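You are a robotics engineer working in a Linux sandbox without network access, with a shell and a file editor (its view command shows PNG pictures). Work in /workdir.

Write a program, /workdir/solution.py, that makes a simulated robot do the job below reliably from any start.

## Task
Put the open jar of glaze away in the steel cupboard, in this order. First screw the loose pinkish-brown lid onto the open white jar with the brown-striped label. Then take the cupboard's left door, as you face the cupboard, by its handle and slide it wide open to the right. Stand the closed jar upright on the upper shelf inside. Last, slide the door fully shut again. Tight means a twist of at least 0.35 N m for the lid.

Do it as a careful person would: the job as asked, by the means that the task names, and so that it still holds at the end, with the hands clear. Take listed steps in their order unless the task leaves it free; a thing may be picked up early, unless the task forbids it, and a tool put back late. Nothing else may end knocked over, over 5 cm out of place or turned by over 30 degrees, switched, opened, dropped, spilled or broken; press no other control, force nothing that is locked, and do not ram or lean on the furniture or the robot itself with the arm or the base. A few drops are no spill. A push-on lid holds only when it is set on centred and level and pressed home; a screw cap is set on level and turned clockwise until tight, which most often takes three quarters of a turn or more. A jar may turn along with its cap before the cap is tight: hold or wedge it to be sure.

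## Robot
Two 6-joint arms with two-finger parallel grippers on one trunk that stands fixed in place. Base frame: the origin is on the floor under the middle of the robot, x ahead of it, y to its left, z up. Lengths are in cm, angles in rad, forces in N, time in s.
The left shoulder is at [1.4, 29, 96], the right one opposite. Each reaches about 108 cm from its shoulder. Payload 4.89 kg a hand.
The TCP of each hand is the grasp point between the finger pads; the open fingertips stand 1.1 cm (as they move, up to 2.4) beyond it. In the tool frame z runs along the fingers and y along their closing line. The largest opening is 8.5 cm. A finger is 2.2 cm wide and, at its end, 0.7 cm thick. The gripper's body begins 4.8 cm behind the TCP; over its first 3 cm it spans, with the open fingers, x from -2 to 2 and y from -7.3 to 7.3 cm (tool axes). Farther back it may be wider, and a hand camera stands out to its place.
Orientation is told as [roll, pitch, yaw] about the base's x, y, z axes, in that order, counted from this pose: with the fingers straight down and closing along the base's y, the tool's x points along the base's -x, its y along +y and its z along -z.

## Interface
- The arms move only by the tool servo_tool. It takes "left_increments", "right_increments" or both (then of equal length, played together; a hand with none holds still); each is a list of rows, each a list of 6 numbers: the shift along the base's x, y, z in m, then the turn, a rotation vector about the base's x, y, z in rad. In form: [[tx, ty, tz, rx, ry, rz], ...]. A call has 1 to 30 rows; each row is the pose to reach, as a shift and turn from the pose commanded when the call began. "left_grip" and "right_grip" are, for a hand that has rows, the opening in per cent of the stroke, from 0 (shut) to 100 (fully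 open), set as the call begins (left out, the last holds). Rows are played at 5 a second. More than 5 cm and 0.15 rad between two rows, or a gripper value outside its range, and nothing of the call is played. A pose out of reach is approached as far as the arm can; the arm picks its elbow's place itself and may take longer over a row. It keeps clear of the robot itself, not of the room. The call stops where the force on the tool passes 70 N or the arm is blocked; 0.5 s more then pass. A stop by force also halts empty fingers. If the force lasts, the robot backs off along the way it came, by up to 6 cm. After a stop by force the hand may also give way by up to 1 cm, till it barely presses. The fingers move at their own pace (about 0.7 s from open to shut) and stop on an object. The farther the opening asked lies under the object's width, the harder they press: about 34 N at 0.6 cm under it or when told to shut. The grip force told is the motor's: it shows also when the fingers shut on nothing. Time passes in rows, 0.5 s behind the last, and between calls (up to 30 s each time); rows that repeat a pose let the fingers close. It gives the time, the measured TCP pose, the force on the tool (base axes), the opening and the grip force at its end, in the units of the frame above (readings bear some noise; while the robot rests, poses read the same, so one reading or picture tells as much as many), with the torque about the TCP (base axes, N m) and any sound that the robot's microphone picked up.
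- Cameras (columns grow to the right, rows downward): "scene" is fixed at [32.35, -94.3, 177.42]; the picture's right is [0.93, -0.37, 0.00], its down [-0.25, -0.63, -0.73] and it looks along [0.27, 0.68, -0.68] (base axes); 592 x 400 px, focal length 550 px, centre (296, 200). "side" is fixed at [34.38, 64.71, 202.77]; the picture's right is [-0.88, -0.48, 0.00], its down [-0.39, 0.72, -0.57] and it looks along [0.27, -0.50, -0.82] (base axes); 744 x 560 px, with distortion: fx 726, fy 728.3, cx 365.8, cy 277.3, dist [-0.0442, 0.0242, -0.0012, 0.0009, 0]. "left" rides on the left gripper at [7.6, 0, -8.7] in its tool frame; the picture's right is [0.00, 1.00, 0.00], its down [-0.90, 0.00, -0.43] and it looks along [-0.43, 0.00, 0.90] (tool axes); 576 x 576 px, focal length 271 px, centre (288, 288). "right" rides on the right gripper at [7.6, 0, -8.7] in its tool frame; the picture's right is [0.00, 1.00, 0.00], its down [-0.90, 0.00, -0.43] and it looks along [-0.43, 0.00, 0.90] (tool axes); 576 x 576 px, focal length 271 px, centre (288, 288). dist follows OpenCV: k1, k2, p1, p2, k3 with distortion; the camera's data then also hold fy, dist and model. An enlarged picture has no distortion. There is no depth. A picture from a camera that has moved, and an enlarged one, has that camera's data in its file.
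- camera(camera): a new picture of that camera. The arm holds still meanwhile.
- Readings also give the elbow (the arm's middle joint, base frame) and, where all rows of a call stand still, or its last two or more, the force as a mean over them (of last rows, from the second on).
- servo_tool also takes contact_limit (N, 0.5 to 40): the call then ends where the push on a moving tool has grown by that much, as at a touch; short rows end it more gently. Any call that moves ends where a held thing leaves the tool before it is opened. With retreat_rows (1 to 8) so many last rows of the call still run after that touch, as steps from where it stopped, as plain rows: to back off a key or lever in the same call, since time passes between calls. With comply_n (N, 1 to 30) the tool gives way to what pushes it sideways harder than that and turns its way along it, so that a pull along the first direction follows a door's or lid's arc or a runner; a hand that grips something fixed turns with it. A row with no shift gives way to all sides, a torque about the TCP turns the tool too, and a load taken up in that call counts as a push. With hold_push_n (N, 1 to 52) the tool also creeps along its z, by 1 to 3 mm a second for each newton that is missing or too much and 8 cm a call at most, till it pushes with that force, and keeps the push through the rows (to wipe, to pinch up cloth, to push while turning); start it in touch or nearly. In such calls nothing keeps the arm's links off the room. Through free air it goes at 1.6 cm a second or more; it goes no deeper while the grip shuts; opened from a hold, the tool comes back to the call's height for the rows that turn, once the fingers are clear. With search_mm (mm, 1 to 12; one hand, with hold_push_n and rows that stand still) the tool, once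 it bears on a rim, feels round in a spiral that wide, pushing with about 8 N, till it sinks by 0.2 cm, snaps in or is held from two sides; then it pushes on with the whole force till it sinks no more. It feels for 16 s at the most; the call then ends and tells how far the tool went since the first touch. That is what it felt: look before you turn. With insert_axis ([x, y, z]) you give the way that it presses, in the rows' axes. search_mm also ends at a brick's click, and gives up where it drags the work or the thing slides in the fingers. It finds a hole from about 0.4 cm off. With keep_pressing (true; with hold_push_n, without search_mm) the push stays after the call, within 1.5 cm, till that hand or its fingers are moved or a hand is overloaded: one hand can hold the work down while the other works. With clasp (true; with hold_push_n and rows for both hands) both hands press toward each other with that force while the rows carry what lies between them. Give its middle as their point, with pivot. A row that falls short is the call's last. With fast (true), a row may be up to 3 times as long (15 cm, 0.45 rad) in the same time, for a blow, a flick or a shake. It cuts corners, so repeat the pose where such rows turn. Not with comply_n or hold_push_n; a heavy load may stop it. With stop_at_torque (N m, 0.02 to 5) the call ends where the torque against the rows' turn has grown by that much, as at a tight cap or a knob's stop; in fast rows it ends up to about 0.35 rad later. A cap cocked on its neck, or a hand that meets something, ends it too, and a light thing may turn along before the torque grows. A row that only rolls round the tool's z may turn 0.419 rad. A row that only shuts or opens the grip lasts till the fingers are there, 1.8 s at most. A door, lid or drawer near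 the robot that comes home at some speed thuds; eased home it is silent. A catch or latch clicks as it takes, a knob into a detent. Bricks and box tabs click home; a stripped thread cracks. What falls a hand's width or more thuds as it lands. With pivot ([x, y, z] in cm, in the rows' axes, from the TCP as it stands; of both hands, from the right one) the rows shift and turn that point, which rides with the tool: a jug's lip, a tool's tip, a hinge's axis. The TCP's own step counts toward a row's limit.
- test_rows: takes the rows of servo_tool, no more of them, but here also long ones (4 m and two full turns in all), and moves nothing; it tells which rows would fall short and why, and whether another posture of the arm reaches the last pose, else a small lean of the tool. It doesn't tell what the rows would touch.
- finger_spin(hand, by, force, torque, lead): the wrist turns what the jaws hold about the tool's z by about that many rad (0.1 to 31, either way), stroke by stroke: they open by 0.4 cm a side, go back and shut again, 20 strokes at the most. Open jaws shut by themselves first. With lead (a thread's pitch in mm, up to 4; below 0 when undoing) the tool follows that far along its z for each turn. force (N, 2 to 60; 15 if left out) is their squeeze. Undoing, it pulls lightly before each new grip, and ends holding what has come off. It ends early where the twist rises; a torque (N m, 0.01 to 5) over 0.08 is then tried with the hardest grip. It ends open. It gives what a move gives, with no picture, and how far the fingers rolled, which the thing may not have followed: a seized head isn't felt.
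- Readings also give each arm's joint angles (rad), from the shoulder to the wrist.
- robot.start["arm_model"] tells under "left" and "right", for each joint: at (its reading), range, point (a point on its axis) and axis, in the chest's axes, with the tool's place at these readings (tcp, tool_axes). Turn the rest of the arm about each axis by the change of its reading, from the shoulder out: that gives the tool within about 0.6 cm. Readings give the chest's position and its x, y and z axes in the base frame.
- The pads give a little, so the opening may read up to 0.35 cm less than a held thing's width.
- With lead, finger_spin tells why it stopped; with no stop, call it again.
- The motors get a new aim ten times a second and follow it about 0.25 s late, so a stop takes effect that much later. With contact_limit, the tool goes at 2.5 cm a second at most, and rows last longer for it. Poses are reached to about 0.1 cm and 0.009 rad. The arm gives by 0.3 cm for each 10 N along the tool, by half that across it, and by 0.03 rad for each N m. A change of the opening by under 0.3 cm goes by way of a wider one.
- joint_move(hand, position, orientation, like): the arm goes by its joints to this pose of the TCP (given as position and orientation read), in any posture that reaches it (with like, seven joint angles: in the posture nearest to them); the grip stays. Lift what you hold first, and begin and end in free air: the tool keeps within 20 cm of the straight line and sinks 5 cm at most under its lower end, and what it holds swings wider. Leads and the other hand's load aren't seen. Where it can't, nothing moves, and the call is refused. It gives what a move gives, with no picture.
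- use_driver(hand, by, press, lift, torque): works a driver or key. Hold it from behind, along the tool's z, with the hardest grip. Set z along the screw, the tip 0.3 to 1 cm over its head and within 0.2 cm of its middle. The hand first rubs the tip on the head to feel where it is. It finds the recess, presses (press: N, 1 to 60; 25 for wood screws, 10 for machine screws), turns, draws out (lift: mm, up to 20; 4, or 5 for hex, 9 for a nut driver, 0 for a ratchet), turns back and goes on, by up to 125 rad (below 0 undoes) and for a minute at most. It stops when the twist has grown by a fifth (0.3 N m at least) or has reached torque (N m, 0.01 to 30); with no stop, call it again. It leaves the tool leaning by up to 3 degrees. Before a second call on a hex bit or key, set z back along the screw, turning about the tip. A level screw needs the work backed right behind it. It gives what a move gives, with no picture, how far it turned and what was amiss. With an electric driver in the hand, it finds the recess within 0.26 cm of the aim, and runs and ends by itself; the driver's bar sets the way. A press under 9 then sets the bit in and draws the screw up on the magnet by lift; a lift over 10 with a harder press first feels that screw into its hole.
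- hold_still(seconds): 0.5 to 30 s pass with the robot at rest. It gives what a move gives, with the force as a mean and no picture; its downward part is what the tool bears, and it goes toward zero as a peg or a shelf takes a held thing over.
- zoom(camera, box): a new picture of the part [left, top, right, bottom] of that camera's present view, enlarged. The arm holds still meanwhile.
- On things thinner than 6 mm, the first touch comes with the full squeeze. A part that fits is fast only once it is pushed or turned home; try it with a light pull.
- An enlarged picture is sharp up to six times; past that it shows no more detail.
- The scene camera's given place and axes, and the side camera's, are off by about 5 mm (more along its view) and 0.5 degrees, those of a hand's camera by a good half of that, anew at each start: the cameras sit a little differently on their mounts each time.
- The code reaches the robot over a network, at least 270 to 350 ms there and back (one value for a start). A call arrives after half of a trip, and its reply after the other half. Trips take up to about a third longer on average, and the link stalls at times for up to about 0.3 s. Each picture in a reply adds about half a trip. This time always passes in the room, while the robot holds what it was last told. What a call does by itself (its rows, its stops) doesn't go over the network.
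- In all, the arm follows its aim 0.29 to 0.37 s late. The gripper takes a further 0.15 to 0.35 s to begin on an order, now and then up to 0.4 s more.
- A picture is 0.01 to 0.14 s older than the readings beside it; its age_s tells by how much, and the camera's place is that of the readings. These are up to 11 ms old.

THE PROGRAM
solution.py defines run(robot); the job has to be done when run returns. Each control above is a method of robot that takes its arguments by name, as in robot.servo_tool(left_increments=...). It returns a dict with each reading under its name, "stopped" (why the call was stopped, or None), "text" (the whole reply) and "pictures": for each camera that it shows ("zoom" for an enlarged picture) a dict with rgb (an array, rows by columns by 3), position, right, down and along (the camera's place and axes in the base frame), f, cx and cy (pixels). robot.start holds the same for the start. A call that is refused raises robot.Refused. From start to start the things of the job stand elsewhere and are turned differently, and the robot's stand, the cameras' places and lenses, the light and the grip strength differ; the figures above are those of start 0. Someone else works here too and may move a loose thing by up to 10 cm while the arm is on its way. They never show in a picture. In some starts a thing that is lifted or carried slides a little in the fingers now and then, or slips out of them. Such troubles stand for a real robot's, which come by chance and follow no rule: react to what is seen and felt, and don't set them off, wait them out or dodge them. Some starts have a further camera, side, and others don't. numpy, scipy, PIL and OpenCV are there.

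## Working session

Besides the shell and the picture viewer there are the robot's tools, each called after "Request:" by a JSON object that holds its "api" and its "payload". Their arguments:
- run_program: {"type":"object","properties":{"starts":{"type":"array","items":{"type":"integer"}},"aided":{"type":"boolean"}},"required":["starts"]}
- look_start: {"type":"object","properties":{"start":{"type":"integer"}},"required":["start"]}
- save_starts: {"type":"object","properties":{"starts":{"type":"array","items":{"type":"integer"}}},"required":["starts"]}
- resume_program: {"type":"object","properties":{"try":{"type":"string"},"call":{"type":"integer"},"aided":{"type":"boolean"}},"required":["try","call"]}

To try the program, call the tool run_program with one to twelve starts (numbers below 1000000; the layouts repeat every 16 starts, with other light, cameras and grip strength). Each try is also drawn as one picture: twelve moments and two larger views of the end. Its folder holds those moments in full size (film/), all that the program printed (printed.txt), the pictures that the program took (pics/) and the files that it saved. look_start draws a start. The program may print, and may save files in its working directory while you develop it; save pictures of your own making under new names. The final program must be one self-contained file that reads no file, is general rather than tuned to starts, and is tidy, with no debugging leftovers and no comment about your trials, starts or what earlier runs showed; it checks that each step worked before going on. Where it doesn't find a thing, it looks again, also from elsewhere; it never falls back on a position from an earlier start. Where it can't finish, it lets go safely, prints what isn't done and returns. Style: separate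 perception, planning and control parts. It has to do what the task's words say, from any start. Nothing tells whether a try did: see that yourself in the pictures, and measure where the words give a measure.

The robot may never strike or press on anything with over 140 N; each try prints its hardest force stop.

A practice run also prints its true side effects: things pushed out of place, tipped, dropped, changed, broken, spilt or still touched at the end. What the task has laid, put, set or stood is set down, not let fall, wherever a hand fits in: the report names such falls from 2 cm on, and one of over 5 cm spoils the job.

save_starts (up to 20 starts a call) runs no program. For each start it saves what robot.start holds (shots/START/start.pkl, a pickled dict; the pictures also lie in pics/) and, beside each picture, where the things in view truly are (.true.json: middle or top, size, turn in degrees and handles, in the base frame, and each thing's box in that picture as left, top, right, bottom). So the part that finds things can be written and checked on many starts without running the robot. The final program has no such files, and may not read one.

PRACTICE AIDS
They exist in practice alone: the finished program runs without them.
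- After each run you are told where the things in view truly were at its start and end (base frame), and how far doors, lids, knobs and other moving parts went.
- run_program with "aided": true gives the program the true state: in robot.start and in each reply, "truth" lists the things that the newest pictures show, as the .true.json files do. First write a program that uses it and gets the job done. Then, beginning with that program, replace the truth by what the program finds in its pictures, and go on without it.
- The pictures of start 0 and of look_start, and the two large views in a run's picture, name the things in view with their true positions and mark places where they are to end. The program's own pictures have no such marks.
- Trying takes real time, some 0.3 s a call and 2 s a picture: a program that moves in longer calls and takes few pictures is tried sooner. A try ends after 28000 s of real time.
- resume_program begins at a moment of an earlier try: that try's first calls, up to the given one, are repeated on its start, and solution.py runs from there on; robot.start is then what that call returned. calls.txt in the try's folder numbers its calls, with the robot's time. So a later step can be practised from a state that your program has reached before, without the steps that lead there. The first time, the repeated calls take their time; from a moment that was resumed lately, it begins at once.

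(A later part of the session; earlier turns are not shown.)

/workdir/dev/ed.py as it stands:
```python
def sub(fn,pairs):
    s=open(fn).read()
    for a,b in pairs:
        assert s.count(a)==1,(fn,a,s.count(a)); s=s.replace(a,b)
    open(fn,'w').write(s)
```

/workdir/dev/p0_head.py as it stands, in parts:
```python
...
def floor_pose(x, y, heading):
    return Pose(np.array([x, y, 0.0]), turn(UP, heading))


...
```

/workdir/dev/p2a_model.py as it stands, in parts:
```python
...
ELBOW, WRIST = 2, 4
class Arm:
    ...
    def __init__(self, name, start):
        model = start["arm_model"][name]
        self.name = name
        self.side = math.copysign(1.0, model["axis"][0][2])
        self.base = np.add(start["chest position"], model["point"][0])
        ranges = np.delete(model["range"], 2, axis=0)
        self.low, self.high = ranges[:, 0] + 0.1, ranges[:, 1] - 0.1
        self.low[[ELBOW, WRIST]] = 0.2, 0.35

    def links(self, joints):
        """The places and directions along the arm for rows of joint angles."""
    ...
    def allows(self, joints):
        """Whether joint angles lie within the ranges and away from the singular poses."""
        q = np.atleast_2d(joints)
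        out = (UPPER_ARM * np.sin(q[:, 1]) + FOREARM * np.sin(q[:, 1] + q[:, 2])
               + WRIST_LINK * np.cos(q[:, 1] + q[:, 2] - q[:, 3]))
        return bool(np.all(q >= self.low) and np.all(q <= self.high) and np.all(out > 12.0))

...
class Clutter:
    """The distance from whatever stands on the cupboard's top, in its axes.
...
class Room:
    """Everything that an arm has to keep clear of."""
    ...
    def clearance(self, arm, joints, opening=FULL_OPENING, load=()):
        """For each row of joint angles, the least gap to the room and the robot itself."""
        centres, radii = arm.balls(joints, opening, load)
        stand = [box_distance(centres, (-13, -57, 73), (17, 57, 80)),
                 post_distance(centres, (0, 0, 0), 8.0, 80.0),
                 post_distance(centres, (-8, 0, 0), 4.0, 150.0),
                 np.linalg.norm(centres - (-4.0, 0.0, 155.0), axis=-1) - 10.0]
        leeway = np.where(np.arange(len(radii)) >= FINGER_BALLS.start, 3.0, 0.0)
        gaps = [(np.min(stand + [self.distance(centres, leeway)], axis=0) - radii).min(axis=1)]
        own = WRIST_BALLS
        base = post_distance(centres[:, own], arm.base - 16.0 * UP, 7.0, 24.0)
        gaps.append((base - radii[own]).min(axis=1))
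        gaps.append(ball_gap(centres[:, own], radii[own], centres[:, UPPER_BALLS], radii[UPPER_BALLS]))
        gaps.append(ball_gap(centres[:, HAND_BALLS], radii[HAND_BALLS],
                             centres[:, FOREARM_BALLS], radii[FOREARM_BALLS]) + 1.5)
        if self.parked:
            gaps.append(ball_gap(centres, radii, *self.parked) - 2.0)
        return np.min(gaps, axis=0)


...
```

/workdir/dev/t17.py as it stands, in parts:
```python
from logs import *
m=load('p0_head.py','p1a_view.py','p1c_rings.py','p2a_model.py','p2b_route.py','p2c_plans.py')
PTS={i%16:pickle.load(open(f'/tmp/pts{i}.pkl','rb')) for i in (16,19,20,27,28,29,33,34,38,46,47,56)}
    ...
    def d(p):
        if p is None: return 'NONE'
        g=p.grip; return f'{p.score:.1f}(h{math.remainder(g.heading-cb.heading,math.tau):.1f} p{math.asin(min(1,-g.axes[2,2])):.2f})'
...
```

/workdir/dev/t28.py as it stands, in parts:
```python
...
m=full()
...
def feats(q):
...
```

```bash
cd /workdir/dev && cat > t29.py <<'E'
from t28 import *
def show(q,extra=''):
    F=feats(np.array([q])); s=sorted(F,key=lambda n:F[n][0])[:5]; print(np.round(q,2),' '.join(f'{n}:{F[n][0]:.1f}' for n in s),extra)
show([0.899,0.424,2.021,3.044,2.592,-2.246]); show([0.895,0.541,2.051,3.187,2.588,-2.285]); show([0.841,0.644,1.932,3.18,2.595,-2.25]); print()
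rows=[]
for line,t in out:
    k=re.search(r'\(row (\d+): ([^;]*); short by ([\d.]+) cm and ([\d.]+)',t)
    if k and 'body' in k[2]:
        n=int(k[1])-1; F=feats(line[n:n+1]); w=min(F,key=lambda n:F[n][0])
        if F[w][0]>1.0 and (w!='stand' or F[w][0]>1.5): rows.append((w,F[w][0],line[n],k[3],k[4]))
for w,g,q,a,b in sorted(rows,key=lambda r:r[:2]): show(q,a+' '+b)
E
python3 t29.py
```

```text
[ 0.9   0.42  2.02  3.04  2.59 -2.25] fing-w1:2.3 fing-fore:3.3 w3-fore:3.3 body-fore:4.1 plug-w1:5.6 
[ 0.9   0.54  2.05  3.19  2.59 -2.28] fing-w1:2.4 w3-fore:3.3 fing-fore:3.4 body-fore:4.2 plug-w1:5.5 
[ 0.84  0.64  1.93  3.18  2.6  -2.25] fing-w1:2.3 fing-fore:3.3 w3-fore:3.3 body-fore:4.1 plug-w1:5.5 

[ 0.78 -0.17  2.23  0.62  1.92 -0.11] base:1.3 fing-upper:1.4 cam-fore:5.1 cam-w1:6.5 w3-fore:6.9 0.7 0.035
[-0.25  0.26  2.36  1.1   1.89 -1.51] base:1.6 stand:5.2 fing-upper:6.6 w3-fore:7.0 cam-w1:7.8 1.1 0.07
[0.05 0.31 2.32 1.   1.79 0.66] base:1.9 w3-fore:7.3 cam-upper:8.1 fing-upper:8.3 stand:8.3 1.6 0.087
[ 0.31  0.24  2.3   0.98  1.89 -0.4 ] base:2.6 fing-upper:5.7 cam-w1:5.9 cam-fore:6.3 w3-fore:7.0 1.1 0.07
[ 0.16  0.11  2.28  0.99  1.71 -0.  ] base:3.3 fing-upper:7.0 w3-fore:7.4 cam-w1:7.4 cam-upper:9.7 1.1 0.052
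[ 0.48  0.34  2.31  1.07  1.69 -2.31] base:3.6 stand:4.9 w3-fore:7.4 fing-upper:7.5 plug-w1:8.8 2.0 6.021
[-0.36 -0.28  2.32  1.01  1.61 -0.56] base:4.5 fing-upper:5.2 w3-fore:7.5 cam-w1:7.6 cam-fore:9.0 2.2 0.087
[ 0.95 -0.09  2.34  1.18  1.6   0.83] base:5.0 w3-fore:7.5 fing-upper:8.6 cam-w1:8.7 stand:9.2 0.8 0.017
[ 0.96  0.32  2.01  3.9   2.69 -1.68] cam-fore:1.3 fing-w1:2.1 w3-fore:2.3 fing-fore:2.9 body-fore:3.3 0.8 0.017
[ 0.77  0.65  2.06  3.59  2.76 -1.48] cam-fore:1.7 fing-w1:2.0 w3-fore:2.4 cam-w1:2.8 fing-fore:2.9 1.6 0.052
[-0.33  0.43  1.34  4.06  2.65 -1.9 ] cam-fore:1.7 w3-fore:1.9 fing-w1:2.0 fing-fore:2.9 body-fore:3.0 0.6 0.017
[ 1.18  0.09  1.34  3.38  2.8  -1.39] cam-fore:1.8 fing-w1:1.9 w3-fore:2.2 cam-w1:2.3 body-fore:2.8 2.0 0.017
[ 1.05  0.15  2.55  0.71  0.65 -1.05] cam-upper:2.5 w3-fore:6.0 w3-upper:8.0 body-upper:8.2 stand:8.5 1.4 0.035
[ 0.57 -0.02  2.4   1.08  1.19 -0.66] cam-upper:6.5 w3-fore:6.9 cam-w1:8.3 stand:10.1 base:10.1 0.9 0.035
[0.49 0.01 1.84 4.05 2.67 0.23] cam-w1:1.5 cam-fore:1.7 w3-fore:1.8 body-fore:2.9 fing-w1:3.4 0.4 0.017
[ 0.33  0.52  2.32  1.23  2.49 -1.42] cam-w1:2.4 cam-fore:3.1 w3-fore:4.0 body-fore:4.9 fing-w1:6.0 0.7 3.91
[ 0.85 -0.06  2.24  0.81  1.58  1.89] fing-upper:1.3 base:6.6 w3-fore:7.5 body-upper:9.1 plug-w1:9.3 1.5 0.087
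[ 0.3  -0.01  2.22  0.73  1.52 -1.38] fing-upper:1.5 w3-fore:7.5 base:7.9 body-upper:8.7 cam-w1:9.7 1.2 0.07
[ 0.37 -0.    2.24  0.89  1.48  1.35] fing-upper:2.6 w3-fore:7.5 base:8.6 cam-w1:10.2 body-upper:10.4 0.7 0.035
[ 0.42 -0.38  2.28  0.97  1.63 -0.96] fing-upper:3.5 base:5.7 w3-fore:7.4 cam-w1:7.9 cam-fore:8.7 2.1 0.087
[0.11 0.57 2.25 0.93 1.5  1.88] fing-upper:3.7 stand:3.8 w3-fore:7.5 base:7.8 plug-w1:9.6 0.4 0.035
[-0.3   0.23  2.21  0.75  1.27 -0.18] fing-upper:3.8 w3-fore:7.1 cam-w1:7.6 base:10.3 body-upper:10.4 0.4 0.035
[ 0.96  0.21  2.46  0.84  0.93 -2.36] fing-upper:4.1 w3-fore:6.5 body-upper:7.9 stand:8.1 plug-w1:8.7 0.9 0.035
[0.95 0.36 2.28 1.03 1.55 1.39] fing-upper:4.5 stand:4.7 w3-fore:7.5 base:7.9 post:9.4 1.2 0.07
[-0.25 -0.1   2.23  0.83  1.43  2.35] fing-upper:4.9 w3-fore:7.4 base:8.2 plug-w1:8.8 body-upper:9.9 0.4 0.035
[0.48 0.15 2.32 1.07 1.67 1.58] fing-upper:4.9 base:5.5 stand:6.7 w3-fore:7.4 plug-w1:9.7 2.2 0.122
[ 1.21 -0.32  2.28  0.97  1.26 -1.93] fing-upper:5.2 w3-fore:7.1 post:7.2 plug-w1:9.6 base:10.8 2.3 5.184
[ 0.3   0.5   2.25  0.84  1.4  -0.61] fing-upper:5.7 stand:6.6 w3-fore:7.3 base:7.8 cam-w1:8.2 1.5 0.087
[-0.34  0.    2.34  1.16  1.67  1.83] fing-upper:6.4 base:6.5 w3-fore:7.4 stand:8.4 plug-w1:9.1 1.6 0.105
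[ 0.9  -0.    2.27  0.97  1.39  0.03] fing-upper:6.6 w3-fore:7.3 cam-w1:7.5 base:7.9 cam-upper:10.1 1.2 0.035
[-0.42  0.13  2.33  1.13  1.33  0.98] fing-upper:6.6 w3-fore:7.2 cam-w1:9.1 base:10.4 stand:10.9 1.0 0.07
[-0.41 -0.35  2.37  0.86  1.17  2.03] fing-upper:6.8 w3-fore:6.9 plug-upper:7.6 body-upper:7.9 plug-w1:9.4 0.9 0.087
[ 0.69 -0.13  1.16  3.98  2.69  1.18] fing-w1:1.5 w3-fore:2.0 fing-fore:2.5 body-fore:3.1 plug-fore:3.2 1.4 0.14
[-0.12 -0.06  2.23  0.65  2.85 -1.34] fing-w1:1.5 w3-fore:2.0 cam-w1:2.2 body-fore:2.5 fing-fore:2.5 0.6 0.157
[ 0.18  0.97  1.79  3.89  2.69 -1.91] fing-w1:1.5 w3-fore:2.4 fing-fore:2.5 cam-fore:2.9 body-fore:3.4 2.3 0.052
[ 0.3   0.9   1.55  3.82  2.66 -2.28] fing-w1:1.6 fing-fore:2.8 w3-fore:2.8 body-fore:3.6 plug-w1:4.8 0.9 0.017
[0.88 0.29 1.02 3.95 2.66 0.87] fing-w1:1.6 w3-fore:2.4 fing-fore:2.8 body-fore:3.5 plug-fore:4.8 0.6 0.035
[0.24 1.03 2.24 3.62 2.64 0.85] fing-w1:1.8 fing-fore:2.9 w3-fore:3.0 body-fore:3.7 cam-w1:5.5 0.9 0.017
[ 0.13  0.77  2.1   4.05  2.64 -2.28] fing-w1:1.8 w3-fore:2.1 fing-fore:2.9 body-fore:3.2 cam-fore:4.3 0.6 0.017
[-0.39  0.28  2.33  3.79  2.65 -1.92] fing-w1:1.9 fing-fore:2.8 w3-fore:2.9 body-fore:3.7 cam-fore:4.1 0.7 0.017
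[0.89 0.43 2.11 1.27 2.62 1.09] fing-w1:2.1 fing-fore:3.0 w3-fore:3.1 body-fore:3.9 plug-fore:5.7 0.4 0.035
[0.3  0.78 2.37 3.32 2.62 1.22] fing-w1:2.3 w3-fore:3.1 fing-fore:3.1 body-fore:3.9 plug-fore:5.2 1.4 0.052
[-0.43  0.03  2.35  2.95  2.58  0.92] fing-w1:2.4 fing-fore:3.4 w3-fore:3.4 body-fore:4.2 cam-w1:6.2 0.9 0.035
[-0.43  0.93  2.33  2.2   2.57 -1.91] fing-w1:3.0 w3-fore:3.4 fing-fore:3.7 body-fore:4.3 stand:5.0 1.0 0.052
[0.93 1.17 1.53 2.15 2.59 1.37] fing-w1:3.2 w3-fore:3.3 fing-fore:3.8 body-fore:4.1 plug-fore:4.7 1.4 0.035
[ 0.66  0.7   2.41  2.82  2.5  -2.23] fing-w1:3.5 w3-fore:3.9 fing-fore:4.2 body-fore:4.9 stand:5.5 1.0 3.194
[-0.1   0.73  1.62  4.21  2.53  2.39] plug-fore:1.6 plug-w1:2.2 w3-fore:2.3 body-fore:3.7 fing-fore:6.8 0.4 1.187
[-0.34  0.34  1.48  3.72  2.72  1.93] plug-fore:1.8 plug-w1:2.2 w3-fore:2.6 body-fore:3.2 fing-w1:3.8 0.2 1.03
[0.23 0.98 1.34 4.17 2.56 2.63] plug-fore:1.9 plug-w1:2.0 w3-fore:2.3 body-fore:3.6 fing-fore:6.2 0.5 1.134
[1.26 0.43 2.24 0.82 1.74 0.82] post:4.2 base:4.7 stand:5.2 fing-upper:5.4 w3-fore:7.4 1.3 0.087
[-0.04  0.97  2.67  3.81  1.63  1.06] stand:1.6 base:5.0 w3-fore:5.6 w2-upper:8.0 w1-upper:8.5 0.4 0.0
[-0.54  1.3   2.09  0.59  1.75 -1.92] stand:1.7 fing-upper:5.6 base:6.5 w3-fore:7.4 fing-fore:9.4 0.5 5.114
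[-0.06  0.1   2.63  1.39  0.94 -1.64] stand:1.7 w3-fore:6.5 base:7.6 w2-upper:8.7 fing-upper:9.4 0.9 0.035
[-0.17  1.34  2.06  0.84  2.66  1.27] stand:1.8 fing-w1:2.0 fing-fore:2.8 w3-fore:2.9 body-fore:3.6 0.8 0.052
[-0.49  0.76  2.35  1.19  1.38 -2.44] stand:1.9 base:6.9 w3-fore:7.3 fing-upper:8.2 plug-w1:8.6 1.4 0.105
[ 0.82  0.56  2.16  1.42  2.27 -1.45] stand:2.0 cam-w1:4.0 cam-fore:4.4 w3-fore:5.3 body-fore:6.9 0.9 3.875
[-0.09  1.12  2.24  1.63  2.47 -1.72] stand:2.1 w3-fore:4.1 cam-w1:4.7 fing-w1:5.0 body-fore:5.1 1.3 4.346
[-0.54  0.11  2.63  1.59  2.55  0.58] stand:2.2 base:2.5 fing-w1:3.1 w3-fore:3.6 fing-fore:4.1 1.1 0.035
[ 1.08  0.93  1.74  2.56  2.6  -1.73] stand:2.3 fing-w1:3.2 w3-fore:3.3 fing-fore:3.8 body-fore:4.1 1.1 0.035
[ 0.74  0.57  2.43  3.21  1.38 -2.46] stand:2.3 w3-fore:7.0 plug-w1:8.6 post:11.3 fing-w1:12.7 2.0 3.997
[ 0.87  0.56  2.6   3.82  0.66 -2.26] stand:2.4 post:2.6 w3-fore:4.1 plug-w1:8.9 w2-upper:10.2 2.4 4.503
[ 0.44  0.41  2.58  2.62  1.59 -2.71] stand:2.4 w3-fore:7.5 plug-w1:8.2 w2-upper:8.9 w1-upper:11.3 2.0 5.236
[0.71 0.   2.59 1.32 1.3  2.8 ] stand:2.5 base:5.8 w3-fore:7.1 plug-upper:7.6 plug-w1:8.1 2.6 0.157
[ 0.57  1.17  2.17  2.15  1.95 -2.13] stand:3.0 w3-fore:6.8 plug-w1:9.2 body-fore:9.9 fing-w1:10.1 2.3 4.835
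[ 0.43  0.74  2.6   3.21  1.49 -2.72] stand:3.2 w3-fore:7.2 plug-w1:8.2 w2-upper:8.7 base:9.5 2.2 5.341
[ 0.93  0.95  1.8   2.61  2.28 -2.12] stand:3.5 w3-fore:5.2 fing-w1:6.5 fing-fore:6.6 body-fore:6.8 1.3 2.478
[ 1.16  0.67  2.57  4.03  2.09 -2.42] stand:3.7 post:5.1 w3-fore:5.4 plug-w1:8.0 fing-w1:8.5 2.1 5.061
[-0.31  0.87  2.37  1.65  0.95  1.88] stand:3.8 w3-fore:6.5 plug-w1:9.8 cam-w1:11.7 fing-w1:12.1 1.2 3.473
[ 0.47  0.74  2.45  3.64  0.77 -2.75] stand:4.0 w3-fore:4.9 plug-w1:8.2 fing-w1:13.0 cam-w1:13.4 2.4 5.568
[-0.23  0.72  2.38  1.31  0.81  1.49] stand:4.2 w3-fore:6.3 cam-w1:10.6 plug-w1:10.7 fing-w1:12.0 0.8 3.194
[ 0.65  0.75  2.22  2.17  2.01 -2.09] stand:5.5 w3-fore:6.6 plug-w1:9.1 body-fore:9.3 fing-w1:9.5 1.9 4.154
[ 0.79  0.23  2.08  1.27  1.82 -1.93] stand:5.5 w3-fore:7.2 plug-w1:9.6 cam-w1:10.1 cam-fore:10.9 1.2 3.403
[ 0.88  0.6   1.9   1.39  2.07 -1.73] stand:5.8 w3-fore:6.4 cam-fore:7.6 cam-w1:7.6 body-fore:8.8 0.8 2.269
[ 0.72  0.64  2.05  1.72  1.94 -2.06] stand:5.8 w3-fore:6.8 plug-w1:9.3 body-fore:10.0 cam-w1:10.0 1.3 3.944
[ 0.58 -0.09  2.39  1.34  1.51  0.88] stand:6.2 base:7.1 w3-fore:7.5 cam-w1:8.8 fing-upper:10.0 0.7 0.017
[ 0.35 -0.09  2.4   1.27  1.35 -1.31] stand:6.4 w3-fore:7.2 fing-upper:8.3 base:9.0 cam-w1:10.0 0.3 0.017
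[ 0.45 -0.18  2.39  1.28  1.62 -1.27] stand:7.3 w3-fore:7.5 base:7.6 fing-upper:7.6 cam-w1:8.9 2.8 0.105
[0.77 0.08 2.58 4.25 2.64 1.09] w3-fore:1.2 plug-fore:1.7 fing-w1:1.9 body-fore:2.4 fing-fore:2.8 1.9 0.07
[-0.56  0.16  1.63  4.23  2.64 -2.41] w3-fore:1.4 fing-w1:2.0 body-fore:2.5 fing-fore:2.7 cam-fore:3.0 1.9 0.07
[0.23 1.05 1.44 4.23 2.62 0.25] w3-fore:1.5 cam-w1:2.3 cam-fore:2.5 body-fore:2.7 fing-fore:3.3 1.5 0.035
[0.62 0.   1.3  4.2  2.64 0.42] w3-fore:1.5 body-fore:2.6 fing-w1:2.8 fing-fore:2.9 cam-w1:3.3 1.3 0.087
[-0.39  0.17  2.55  4.23  2.62  0.13] w3-fore:1.5 cam-w1:1.5 cam-fore:1.7 body-fore:2.7 fing-fore:3.6 0.8 0.017
[-0.5   0.97  1.95  4.14  2.66 -2.23] w3-fore:1.5 fing-w1:1.6 cam-fore:2.6 body-fore:2.6 fing-fore:2.7 2.8 0.07
[0.51 0.44 0.97 4.12 2.67 0.35] w3-fore:1.6 cam-w1:2.4 cam-fore:2.6 body-fore:2.6 fing-w1:2.9 1.4 0.087
[1.19 0.06 1.02 4.34 2.51 0.75] w3-fore:1.6 fing-w1:3.3 body-fore:3.4 plug-fore:3.5 fing-fore:3.7 0.5 0.035
[0.09 0.86 2.26 4.12 2.64 0.57] w3-fore:1.8 fing-w1:2.3 body-fore:3.0 fing-fore:3.0 cam-w1:4.3 1.0 0.017
[1.04 0.43 1.51 4.23 2.41 2.61] w3-fore:3.0 plug-w1:3.2 plug-fore:3.3 body-fore:4.9 parked:6.0 0.7 1.92
[ 1.26 -0.04  1.13  3.23  2.54 -1.82] w3-fore:3.6 fing-w1:3.7 fing-fore:4.2 body-fore:4.5 cam-w1:5.4 0.6 0.0
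[ 0.5   0.81  2.21  2.08  2.51 -1.84] w3-fore:3.9 fing-w1:4.1 fing-fore:4.5 body-fore:4.8 cam-w1:5.6 1.1 3.735
[ 0.63  0.28  2.33  1.73  2.29 -1.89] w3-fore:5.1 body-fore:6.7 fing-w1:6.9 fing-fore:6.9 cam-w1:7.0 1.2 3.962
[-0.22  0.67  2.16  1.22  1.    2.01] w3-fore:6.6 stand:9.4 plug-w1:9.5 cam-w1:12.0 fing-w1:12.3 0.7 3.246
[ 1.11 -0.14  2.14  1.33  1.63 -1.96] w3-fore:7.4 post:8.9 plug-w1:9.6 cam-w1:11.2 fing-w1:12.0 0.8 2.234
```

```bash
cd /workdir/dev && cat t17.py | head -60; python3 - <<'E'
from ed import sub
sub('p2a_model.py',[('''        self.low[[ELBOW, WRIST]] = 0.2, 0.35
''','''        self.low[[ELBOW, WRIST]] = 0.2, 0.35
        self.high[WRIST] = 2.38
'''),('''        gaps.append((base - radii[own]).min(axis=1))
''','''        gaps.append((base - radii[own]).min(axis=1))
''')])
E
cat > t30.py <<'E'
from t28 import *
bad=[]
for line,t in out:
    k=re.search(r'\(row (\d+): ([^;]*); short by ([\d.]+) cm and ([\d.]+)',t)
    if k and ('body' in k[2] or 'other' in k[2]) and float(k[4])<0.5 and int(k[1])>1: bad.append((line[int(k[1])-1],float(k[3]),k[2]))
room=m.Room(m.floor_pose(500,0,0),m.Clutter(),parked=parked)
m.Room.distance=lambda self,p,l=0: 99+0*p[...,0]
rows=[]
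for q,s,w in bad:
    if arm.allows(q):
        g=room.clearance(arm,q[None])[0]; F=feats(q[None]); srt=sorted(F,key=lambda n:F[n][0])[:3]
        rows.append((g,q,s,w,' '.join(f'{n}:{F[n][0]:.1f}' for n in srt)))
print(len(rows))
for g,q,s,w,f in sorted(rows,key=lambda r:-r[0])[:25]: print(round(g,1),q.round(2),s,w[-10:],f)
okq=np.array([q for q in ok if arm.allows(q)]); print(np.percentile(room.clearance(arm,okq),[0.1,1,3,10,30]))
E
python3 t30.py
```

```text
from logs import *
m=load('p0_head.py','p1a_view.py','p1c_rings.py','p2a_model.py','p2b_route.py','p2c_plans.py')
PTS={i%16:pickle.load(open(f'/tmp/pts{i}.pkl','rb')) for i in (16,19,20,27,28,29,33,34,38,46,47,56)}
def setup(i):
    s=start(i); o,R,yaw=cupf(i); cb=m.Pose(o,R); jar=m.OPEN_JAR.at(m.at_height(truth(i)['glaze jar']['centre'],90)); lid=m.LID.at(cb.outer([17,-57,90]))
    P=PTS.get(i); 
    if P is None: P=fake_clutter(np)
    P=P[(np.linalg.norm(P[:,:2]-cb.inner(jar.foot)[:2],axis=1)>5.8)&(np.linalg.norm(P[:,:2]-cb.inner(lid.foot)[:2],axis=1)>4.7)]
    w='left' if i==2 else 'right'; arm=m.Arm(w,s); oth=m.Arm('right' if i==2 else 'left',s)
    return arm,m.Room(cb,m.Clutter(P,max(17,cb.inner(jar.foot)[0])+14),{'jar':jar,'lid':lid},parked=oth.balls(m.REST,8.5)),jar,lid
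def story(arm,room,jar,lid):
    cb=room.cupboard; out=[]; P=lambda: m.Planner(arm,room)
    def d(p):
        if p is None: return 'NONE'
        g=p.grip; return f'{p.score:.1f}(h{math.remainder(g.heading-cb.heading,math.tau):.1f} p{math.asin(min(1,-g.axes[2,2])):.2f})'
    def dest(p,t): return t.at(t.foot+p.way_on[-1].point-p.grip.point)
    pass
    if not P().handy(jar):
        p=P().staging(jar); out.append('fetchJ '+d(p))
        if p: jar=dest(p,jar); room=room.having(jar); out.append(str(cb.inner(jar.foot)[:2].round()))
    p=P().lid_pick(lid,jar); out.append('lid '+d(p))
    if p: out.append('set '+d(P().lid_setting(m.Load(lid,p.grip),jar)))
    room=room.without(lid); out.append('screw '+d(P().screwing(m.COVERED_JAR.at(jar.foot)))); out.append('door '+d(P().sliding(44)))
    p=P().shelving(m.CLOSED_JAR.at(jar.foot)); out.append('shelf '+d(p)+(f' h{p.way_on[-1].heading-cb.heading:.2f} v{cb.inner(p.way_on[-1].point)[1]:.0f}' if p else ''))
    return ' '.join(out)
if __name__=='__main__':
  for i in range(16):
    arm,room,jar,lid=setup(i); cb=room.cupboard; t=time.time()
    print(i,cb.inner(jar.foot)[:2].round(),story(arm,room,jar,lid),f'{time.time()-t:.1f}s')
408
8.7 [ 0.89  0.97  1.02  1.26  0.59 -1.96] 3.3  other arm w3-fore:6.0 stand:9.2 plug-w1:9.6
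7.3 [ 0.45 -0.18  2.39  1.28  1.62 -1.27] 2.8 bot's body stand:7.3 w3-fore:7.5 base:7.6
6.8 [-0.41 -0.35  2.37  0.86  1.17  2.03] 0.9 bot's body fing-upper:6.8 w3-fore:6.9 plug-upper:7.6
6.6 [-0.42  0.13  2.33  1.13  1.33  0.98] 1.0 bot's body fing-upper:6.6 w3-fore:7.2 cam-w1:9.1
6.6 [ 0.9  -0.    2.27  0.97  1.39  0.03] 1.2 bot's body fing-upper:6.6 w3-fore:7.3 cam-w1:7.5
6.5 [ 0.57 -0.02  2.4   1.08  1.19 -0.66] 0.9 bot's body cam-upper:6.5 w3-fore:6.9 cam-w1:8.3
6.4 [-0.34  0.    2.34  1.16  1.67  1.83] 1.6 bot's body fing-upper:6.4 base:6.5 w3-fore:7.4
6.4 [ 0.35 -0.09  2.4   1.27  1.35 -1.31] 0.3 bot's body stand:6.4 w3-fore:7.2 fing-upper:8.3
6.2 [1.01 0.91 1.08 2.28 0.89 2.32] 4.2  other arm w3-fore:6.4 parked:8.2 plug-w1:8.8
6.2 [ 0.58 -0.09  2.39  1.34  1.51  0.88] 0.7 bot's body stand:6.2 base:7.1 w3-fore:7.5
5.7 [ 0.3   0.5   2.25  0.84  1.4  -0.61] 1.5 bot's body fing-upper:5.7 stand:6.6 w3-fore:7.3
5.6 [1.09 0.78 1.81 3.45 1.73 2.04] 3.6  other arm post:6.1 stand:6.1 w3-fore:7.1
5.6 [ 0.97  1.02  1.41  3.47  0.64 -1.56] 4.7  other arm w3-fore:5.3 stand:6.9 parked:7.6
5.0 [ 0.95 -0.09  2.34  1.18  1.6   0.83] 0.8 bot's body base:5.0 w3-fore:7.5 fing-upper:8.6
4.9 [0.48 0.15 2.32 1.07 1.67 1.58] 2.2 bot's body fing-upper:4.9 base:5.5 stand:6.7
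4.9 [-0.25 -0.1   2.23  0.83  1.43  2.35] 0.4 bot's body fing-upper:4.9 w3-fore:7.4 base:8.2
4.7 [1.06 0.99 1.29 3.13 1.07 2.07] 1.4  other arm parked:6.7 w3-fore:6.7 stand:7.5
4.5 [ 1.09  1.01  1.44  2.71  1.69 -0.52] 0.4  other arm stand:4.5 post:6.7 cam-w1:7.2
4.5 [0.95 0.36 2.28 1.03 1.55 1.39] 1.2 bot's body fing-upper:4.5 stand:4.7 w3-fore:7.5
4.5 [-0.36 -0.28  2.32  1.01  1.61 -0.56] 2.2 bot's body base:4.5 fing-upper:5.2 w3-fore:7.5
4.4 [ 1.09  1.    1.22  1.94  2.11 -1.37] 0.5  other arm cam-w1:5.0 cam-fore:5.1 w3-fore:6.1
4.4 [ 0.99  0.89  1.51  3.27  0.84 -1.66] 4.0  other arm w3-fore:6.0 parked:6.4 stand:8.5
4.2 [1.26 0.43 2.24 0.82 1.74 0.82] 1.3 bot's body post:4.2 base:4.7 stand:5.2
4.1 [ 0.96  0.21  2.46  0.84  0.93 -2.36] 0.9 bot's body fing-upper:4.1 w3-fore:6.5 body-upper:7.9
4.0 [1.12 1.04 1.36 2.72 1.8  1.27] 3.6  other arm stand:4.0 post:6.0 parked:6.6
[ 0.39399376  2.53174263  4.58755598  9.17041418 14.48690964]
```

```bash
cd /workdir/dev && ls && cat build.sh && wc -l p*.py && cat p0_head.py p2a_model.py
```

```text
base.py
build.sh
data.py
devlib.py
ed.py
ex1.py
ex2.py
ex3.py
ex4.py
ex5.py
logs.py
mont.py
old
p0_head.py
p1a_view.py
p1b_cupboard.py
p1c_rings.py
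p1d_clutter.py
p1e_eye.py
p2a_model.py
p2b_route.py
p2c_plans.py
p3_control.py
p4_job.py
p9_debug.py
runlib.py
show.py
t1.py
t10.py
t11.py
t12.py
t13.py
t14.py
t15.py
t16.py
t17.py
t18.py
t19.py
t2.py
t20.py
t21.py
t22.py
t23.py
t24.py
t25.py
t26.py
t27.py
t28.py
t29.py
t3.py
t30.py
t4.py
t5.py
t6.py
t7.py
t8.py
t9.py
twists.py
x_probe.py
x_tight.py
#!/bin/bash
cd /workdir/dev
cat p0_head.py p1a_view.py p1b_cupboard.py p1c_rings.py p1d_clutter.py p1e_eye.py p2a_model.py p2b_route.py p2c_plans.py p3_control.py p4_job.py > ../solution.py
if [ "$1" = debug ]; then echo "EXTRA_LOOKS=${2:-0}" >> ../solution.py; cat p9_debug.py >> ../solution.py; [ -n "$3" ] && cat $3 >> ../solution.py; fi
python3 -c "import ast;ast.parse(open('/workdir/solution.py').read())"; wc -l ../solution.py
  126 p0_head.py
  100 p1a_view.py
   67 p1b_cupboard.py
   87 p1c_rings.py
   34 p1d_clutter.py
   47 p1e_eye.py
  213 p2a_model.py
   66 p2b_route.py
  200 p2c_plans.py
  117 p3_control.py
  325 p4_job.py
   31 p9_debug.py
 1413 total
"""Screw the lid onto the glaze jar and put the jar away in the steel cupboard.

The program has four parts: perception (pictures to places), planning (places to
clear arm paths), control (paths to robot calls) and the job, which strings the
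steps together and checks each one. Lengths are in cm and angles in rad.
"""

import itertools
import math
from dataclasses import dataclass, field, replace

import cv2
import numpy as np
from scipy import ndimage
from scipy.spatial.transform import Rotation

# ----------------------------------------------------------------------------
# Shapes of the things. The cupboard's axes start on the floor under the front
# left corner of its top: u runs into the cupboard, v to the left, z up.
# ----------------------------------------------------------------------------

TOP_Z = 90.0
TOP_DEPTH, TOP_WIDTH = 60.0, 120.0
APRON_Z = 86.0
LINTEL_Z, SILL_Z = 84.0, 19.0
FRONT_U = 3.0
POST_V = (-1.5, -5.0)
DOOR_WIDTH = 56.8
DOOR_TRAVEL = 44.0
HANDLE = np.array([-0.6, -9.0, 63.0])
SHELF_U, SHELF_Z = 9.5, 54.5

FULL_OPENING = 8.5
FINGER_OUTLINE = (0.955, 4.18, 4.97, 0.98)
UP = np.array([0.0, 0.0, 1.0])
FINGERS_DOWN = np.diag([-1.0, 1.0, -1.0])


class Setback(Exception):
    """A step has not worked; the message says what was seen or felt."""


def expect(condition, message):
    """Pass on what was checked, or raise a setback if it is missing or false."""
    if not condition:
        raise Setback(message)
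    return condition


def turn(axis, angle):
    """The matrix of a turn about a unit axis."""
    return Rotation.from_rotvec(np.asarray(axis, float) * angle).as_matrix()


def turn_between(start, end):
    """The rotation vector, in base axes, that takes one orientation to another."""
    return Rotation.from_matrix(end @ start.T).as_rotvec()


def level(heading):
    """The level unit vector with this heading."""
    return np.array([math.cos(heading), math.sin(heading), 0.0])


def tool_axes(heading, pitch, roll=0.0):
    """Fingers along a heading, pitched down; with no roll the camera is on top."""
    z = math.cos(pitch) * level(heading) - math.sin(pitch) * UP
    x = math.sin(pitch) * level(heading) + math.cos(pitch) * UP
    return np.column_stack([x, np.cross(z, x), z]) @ turn(UP, roll)


def at_height(point, z):
    return np.array([point[0], point[1], z], float)


def fingertip_reach(opening):
    """How far the fingertips stand beyond the TCP at an opening."""
    link, spread = 5.715, 3.75
    side = spread - (FULL_OPENING - opening) / 2
    return 1.1 + math.sqrt(link ** 2 - side ** 2) - math.sqrt(link ** 2 - spread ** 2)


@dataclass(frozen=True)
class Pose:
    """A place and the axes (columns) of a frame."""

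    point: np.ndarray
    axes: np.ndarray

    def outer(self, points):
        return np.asarray(points, float) @ self.axes.T + self.point

    def inner(self, points):
        return (np.asarray(points, float) - self.point) @ self.axes

    def shifted(self, shift):
        return Pose(self.point + shift, self.axes)

    def backed(self, distance):
        return self.shifted(-distance * self.axes[:, 2])

    def turned(self, angle, centre):
        """This pose after a turn about the upright line through a point."""
        rotation = turn(UP, angle)
        return Pose(centre + rotation @ (self.point - centre), rotation @ self.axes)

    @property
    def heading(self):
        return math.atan2(self.axes[1, 0], self.axes[0, 0])


def floor_pose(x, y, heading):
    return Pose(np.array([x, y, 0.0]), turn(UP, heading))


def interpolate(poses, step=2.0, angle=0.1):
    """Straight lines through poses in short steps, without the first pose."""
    steps = []
    for start, end in zip(poses, poses[1:]):
        shift, swing = end.point - start.point, turn_between(start.axes, end.axes)
        count = max(1, math.ceil(np.linalg.norm(shift) / step),
                    math.ceil(np.linalg.norm(swing) / angle))
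        shares = np.arange(1, count + 1)[:, None] / count
        turns = Rotation.from_rotvec(shares * swing).as_matrix() @ start.axes
        steps += map(Pose, start.point + shares * shift, turns)
    return steps


# ----------------------------------------------------------------------------
# Planning: the arms' kinematics, the room's clearance and the choice of paths
# ----------------------------------------------------------------------------

UPPER_ARM, FOREARM, WRIST_SIDE, WRIST_LINK, HAND_LENGTH = 42.5, 39.2, 13.4, 10.0, 24.21
ELBOW, WRIST = 2, 4


class Arm:
    """One arm's kinematics, with the elbow up and the wrist bent as at the start."""

    def __init__(self, name, start):
        model = start["arm_model"][name]
        self.name = name
        self.side = math.copysign(1.0, model["axis"][0][2])
        self.base = np.add(start["chest position"], model["point"][0])
        ranges = np.delete(model["range"], 2, axis=0)
        self.low, self.high = ranges[:, 0] + 0.1, ranges[:, 1] - 0.1
        self.low[[ELBOW, WRIST]] = 0.2, 0.35
        self.high[WRIST] = 2.38

    def links(self, joints):
        """The places and directions along the arm for rows of joint angles."""
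        q = np.atleast_2d(joints)
        ahead, inward = self._plane(self.side * q[:, 0])

        def leaning(angle):
            return np.sin(angle)[:, None] * ahead + np.cos(angle)[:, None] * UP

        lean = q[:, 1] + q[:, 2] - q[:, 3] + math.pi / 2
        link = leaning(lean)
        elbow = self.base + UPPER_ARM * leaning(q[:, 1])
        wrist = elbow + FOREARM * leaning(q[:, 1] + q[:, 2])
        z = np.cos(q[:, 4:5]) * inward + np.sin(q[:, 4:5]) * leaning(lean + math.pi / 2)
        x = -np.cos(q[:, 5:6]) * link - np.sin(q[:, 5:6]) * self.side * np.cross(z, link)
        tcp = wrist + WRIST_SIDE * inward + WRIST_LINK * link + HAND_LENGTH * z
        return inward, elbow, wrist, link, tcp, np.stack([x, np.cross(z, x), z], axis=-1)

    def poses(self, joints):
        return list(map(Pose, *self.links(joints)[-2:]))

    def solve(self, poses):
        """Joint angles for a run of poses, or None if the arm cannot follow it."""
        axes = np.array([pose.axes for pose in poses])
        x, z = axes[:, :, 0], axes[:, :, 2]
        centre = np.array([pose.point for pose in poses]) - HAND_LENGTH * z - self.base
        distance = np.hypot(centre[:, 0], centre[:, 1])
        if distance.min() < WRIST_SIDE + 3.0:
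            return None
        heading = (np.arctan2(centre[:, 1], centre[:, 0])
                   - self.side * np.arcsin(WRIST_SIDE / distance))
        ahead, inward = self._plane(heading)
        bend = np.arccos(np.clip((z * inward).sum(1), -1, 1))
        lean = np.arctan2((z * ahead).sum(1), z[:, 2]) - math.pi / 2
        link = np.sin(lean)[:, None] * ahead + np.cos(lean)[:, None] * UP
        wrist = centre - WRIST_LINK * link
        out, up = (wrist * ahead).sum(1), wrist[:, 2]
        cosine = (out ** 2 + up ** 2 - UPPER_ARM ** 2 - FOREARM ** 2) / (2 * UPPER_ARM * FOREARM)
        elbow = np.arccos(np.clip(cosine, -1, 1))
        shoulder = np.arctan2(out, up) - np.arctan2(FOREARM * np.sin(elbow),
                                                    UPPER_ARM + FOREARM * np.cos(elbow))
        pitch = (shoulder + elbow + math.pi / 2 - lean - self.low[3]) % math.tau + self.low[3]
        roll = np.arctan2(self.side * (np.cross(x, link) * z).sum(1), -(link * x).sum(1))
        q = np.column_stack([self.side * heading, shoulder, elbow, pitch, bend, roll])
        smooth = len(q) < 2 or np.abs(np.diff(q, axis=0)).max() < 0.45
        return q if smooth and self.allows(q) else None

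    def allows(self, joints):
        """Whether joint angles lie within the ranges and away from the singular poses."""
        q = np.atleast_2d(joints)
        out = (UPPER_ARM * np.sin(q[:, 1]) + FOREARM * np.sin(q[:, 1] + q[:, 2])
               + WRIST_LINK * np.cos(q[:, 1] + q[:, 2] - q[:, 3]))
        return bool(np.all(q >= self.low) and np.all(q <= self.high) and np.all(out > 12.0))

    def balls(self, joints, opening, load=()):
        """Balls that cover the arm, the hand and its load: centres and radii."""
        inward, elbow, wrist, link, tcp, axes = self.links(joints)
        shoulder = self.base + 13.8 * inward
        corner = wrist + WRIST_SIDE * inward
        centre = corner + WRIST_LINK * link
        rods = [(shoulder + 0.25 * (elbow - self.base), elbow + 13.8 * inward, 5.2, 7),
                (elbow + 15.5 * inward, elbow + inward, 6.4, 4),
                (elbow + 0.7 * inward, wrist + 0.7 * inward, 4.4, 10),
                (wrist - 2.0 * inward, corner, 4.5, 5),
                (corner - 2.5 * link, centre, 4.5, 4),
                (centre - 2.5 * axes[:, :, 2], tcp - 13.0 * axes[:, :, 2], 4.3, 5)]
        centres = [np.linspace(a, b, count, axis=1) for a, b, _, count in rods]
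        radii = [np.full(count, radius) for _, _, radius, count in rods]
        hand = np.array(hand_balls(opening) + list(load))
        centres.append(tcp[:, None] + np.einsum("nij,kj->nki", axes, hand[:, :3]))
        return np.concatenate(centres, axis=1), np.concatenate(radii + [hand[:, 3]])

    def _plane(self, heading):
        cos, sin, zero = np.cos(heading), np.sin(heading), np.zeros_like(heading)
        return np.column_stack([cos, sin, zero]), self.side * np.column_stack([-sin, cos, zero])


UPPER_BALLS, FOREARM_BALLS = slice(0, 11), slice(11, 19)
WRIST_BALLS, HAND_BALLS, FINGER_BALLS = slice(26, None), slice(35, None), slice(39, None)


def hand_balls(opening):
    """Balls (x, y, z, radius) in tool axes that cover the gripper and its camera."""
    half, tip = opening / 2, fingertip_reach(opening)
    balls = [(0, 0, -9.8, 4.0), (7.9, 0, -10.2, 2.2), (5.0, 0, -11.5, 1.6), (-4.0, 0, -10.7, 2.3)]
    for side in (-1, 1):
        balls += [(0, side * (half + 0.3), tip - 1.0, 1.0), (0, side * (half + 0.7), tip - 2.7, 1.2),
                  (0, side * (half + 1.4), tip - 4.6, 1.6), (0, side * (half / 2 + 3.3), -6.3, 2.0),
                  (0, side * 2.2, -6.9, 2.2)]
    return balls


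def box_distance(points, low, high):
    """The distance of points from an upright box, negative inside it."""
    beyond = np.maximum(np.subtract(low, points), np.subtract(points, high))
    return np.linalg.norm(np.maximum(beyond, 0), axis=-1) + np.minimum(beyond.max(axis=-1), 0)


def post_distance(points, foot, radius, height):
    """The distance of points from an upright cylinder, negative inside it."""
    out = np.linalg.norm(points[..., :2] - foot[:2], axis=-1) - radius
    up = np.abs(points[..., 2] - foot[2] - height / 2) - height / 2
    return np.hypot(np.maximum(out, 0), np.maximum(up, 0)) + np.minimum(np.maximum(out, up), 0)


class Clutter:
    """The distance from whatever stands on the cupboard's top, in its axes.

    Glass hardly shows in the pictures, so the top counts as full behind a given depth.
    """

    ORIGIN = np.array([-15.0, -TOP_WIDTH - 15.0, TOP_Z])
    SHAPE = (int(TOP_DEPTH) + 30, int(TOP_WIDTH) + 30, 40)

    def __init__(self, points=(), depth=0.0):
        heights = np.full(self.SHAPE[:2], -1.0)
        heights[15 + int(min(depth, TOP_DEPTH - 5)):-15, 15:-15] = 15.0
        cells = np.round(np.reshape(points, (-1, 3)) - self.ORIGIN).astype(int)
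        np.maximum.at(heights, (cells[:, 0], cells[:, 1]), cells[:, 2])
        self.grid = ndimage.distance_transform_edt(np.arange(self.SHAPE[2]) > heights[..., None]) - 0.3

    def distance(self, points):
        index = points - self.ORIGIN
        inside = np.clip(index, 0, np.subtract(self.SHAPE, 1))
        near = ndimage.map_coordinates(self.grid, np.moveaxis(inside, -1, 0), order=1)
        return np.hypot(np.maximum(near, 0), np.linalg.norm(index - inside, axis=-1))


@dataclass(frozen=True)
class Room:
    """Everything that an arm has to keep clear of."""

    cupboard: Pose
    clutter: Clutter
    things: dict = field(default_factory=dict)
    door: float = 0.0
    parked: tuple = ()
    handle: bool = True

    def having(self, thing):
        return replace(self, things={**self.things, thing.name: thing})

    def without(self, thing):
        others = {name: other for name, other in self.things.items() if name != thing.name}
        return replace(self, things=others)

    def distance(self, points, leeway=0.0):
        """The distance of points from the room; for each, the top and shelf lie lower by its leeway."""
        local = self.cupboard.inner(points)
        left, right = POST_V[0], -TOP_WIDTH - POST_V[0]
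        supports = [((0, -TOP_WIDTH, APRON_Z), (TOP_DEPTH, 0, TOP_Z)),
                    ((SHELF_U - 1, right, 0), (TOP_DEPTH, left, SHELF_Z))]
        boxes = [((FRONT_U - 1, right, LINTEL_Z), (TOP_DEPTH, left, APRON_Z)),
                 ((FRONT_U, POST_V[1], 0), (TOP_DEPTH, left, APRON_Z)),
                 ((FRONT_U, right, 0), (TOP_DEPTH, POST_V[1] - self.door, APRON_Z)),
                 ((-300, -300, 0), (TOP_DEPTH, -TOP_WIDTH - 35, TOP_Z + 10))]
        bars = [-TOP_WIDTH - HANDLE[1]] + [HANDLE[1] - self.door] * self.handle
        boxes += [((HANDLE[0] - 0.7, v - 1, HANDLE[2] - 7), (FRONT_U, v + 1, HANDLE[2] + 7))
                  for v in bars]
        gaps = [box_distance(local, *box) for box in boxes]
        gaps += [box_distance(local + np.multiply.outer(leeway, UP), *box) for box in supports]
        gaps += [self.clutter.distance(local), TOP_DEPTH - local[..., 0], 55.0 - local[..., 1]]
        gaps += [post_distance(points, thing.foot, thing.radius, thing.height)
                 for thing in self.things.values()]
        return np.min(gaps, axis=0)

    def clearance(self, arm, joints, opening=FULL_OPENING, load=()):
        """For each row of joint angles, the least gap to the room and the robot itself."""
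        centres, radii = arm.balls(joints, opening, load)
        stand = [box_distance(centres, (-13, -57, 73), (17, 57, 80)),
                 post_distance(centres, (0, 0, 0), 8.0, 80.0),
                 post_distance(centres, (-8, 0, 0), 4.0, 150.0),
                 np.linalg.norm(centres - (-4.0, 0.0, 155.0), axis=-1) - 10.0]
        leeway = np.where(np.arange(len(radii)) >= FINGER_BALLS.start, 3.0, 0.0)
        gaps = [(np.min(stand + [self.distance(centres, leeway)], axis=0) - radii).min(axis=1)]
        own = WRIST_BALLS
        base = post_distance(centres[:, own], arm.base - 16.0 * UP, 7.0, 24.0)
        gaps.append((base - radii[own]).min(axis=1))
        gaps.append(ball_gap(centres[:, own], radii[own], centres[:, UPPER_BALLS], radii[UPPER_BALLS]))
        gaps.append(ball_gap(centres[:, HAND_BALLS], radii[HAND_BALLS],
                             centres[:, FOREARM_BALLS], radii[FOREARM_BALLS]) + 1.5)
        if self.parked:
            gaps.append(ball_gap(centres, radii, *self.parked) - 2.0)
        return np.min(gaps, axis=0)


def ball_gap(centres, radii, others, other_radii):
    """The least gap between two sets of balls, for each row of them."""
    squares = ((centres ** 2).sum(-1)[:, :, None] + (others ** 2).sum(-1)[:, None]
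               - 2 * centres @ np.swapaxes(others, 1, 2))
    return (np.sqrt(np.maximum(squares, 0)) - radii[:, None] - other_radii).min(axis=(1, 2))
```

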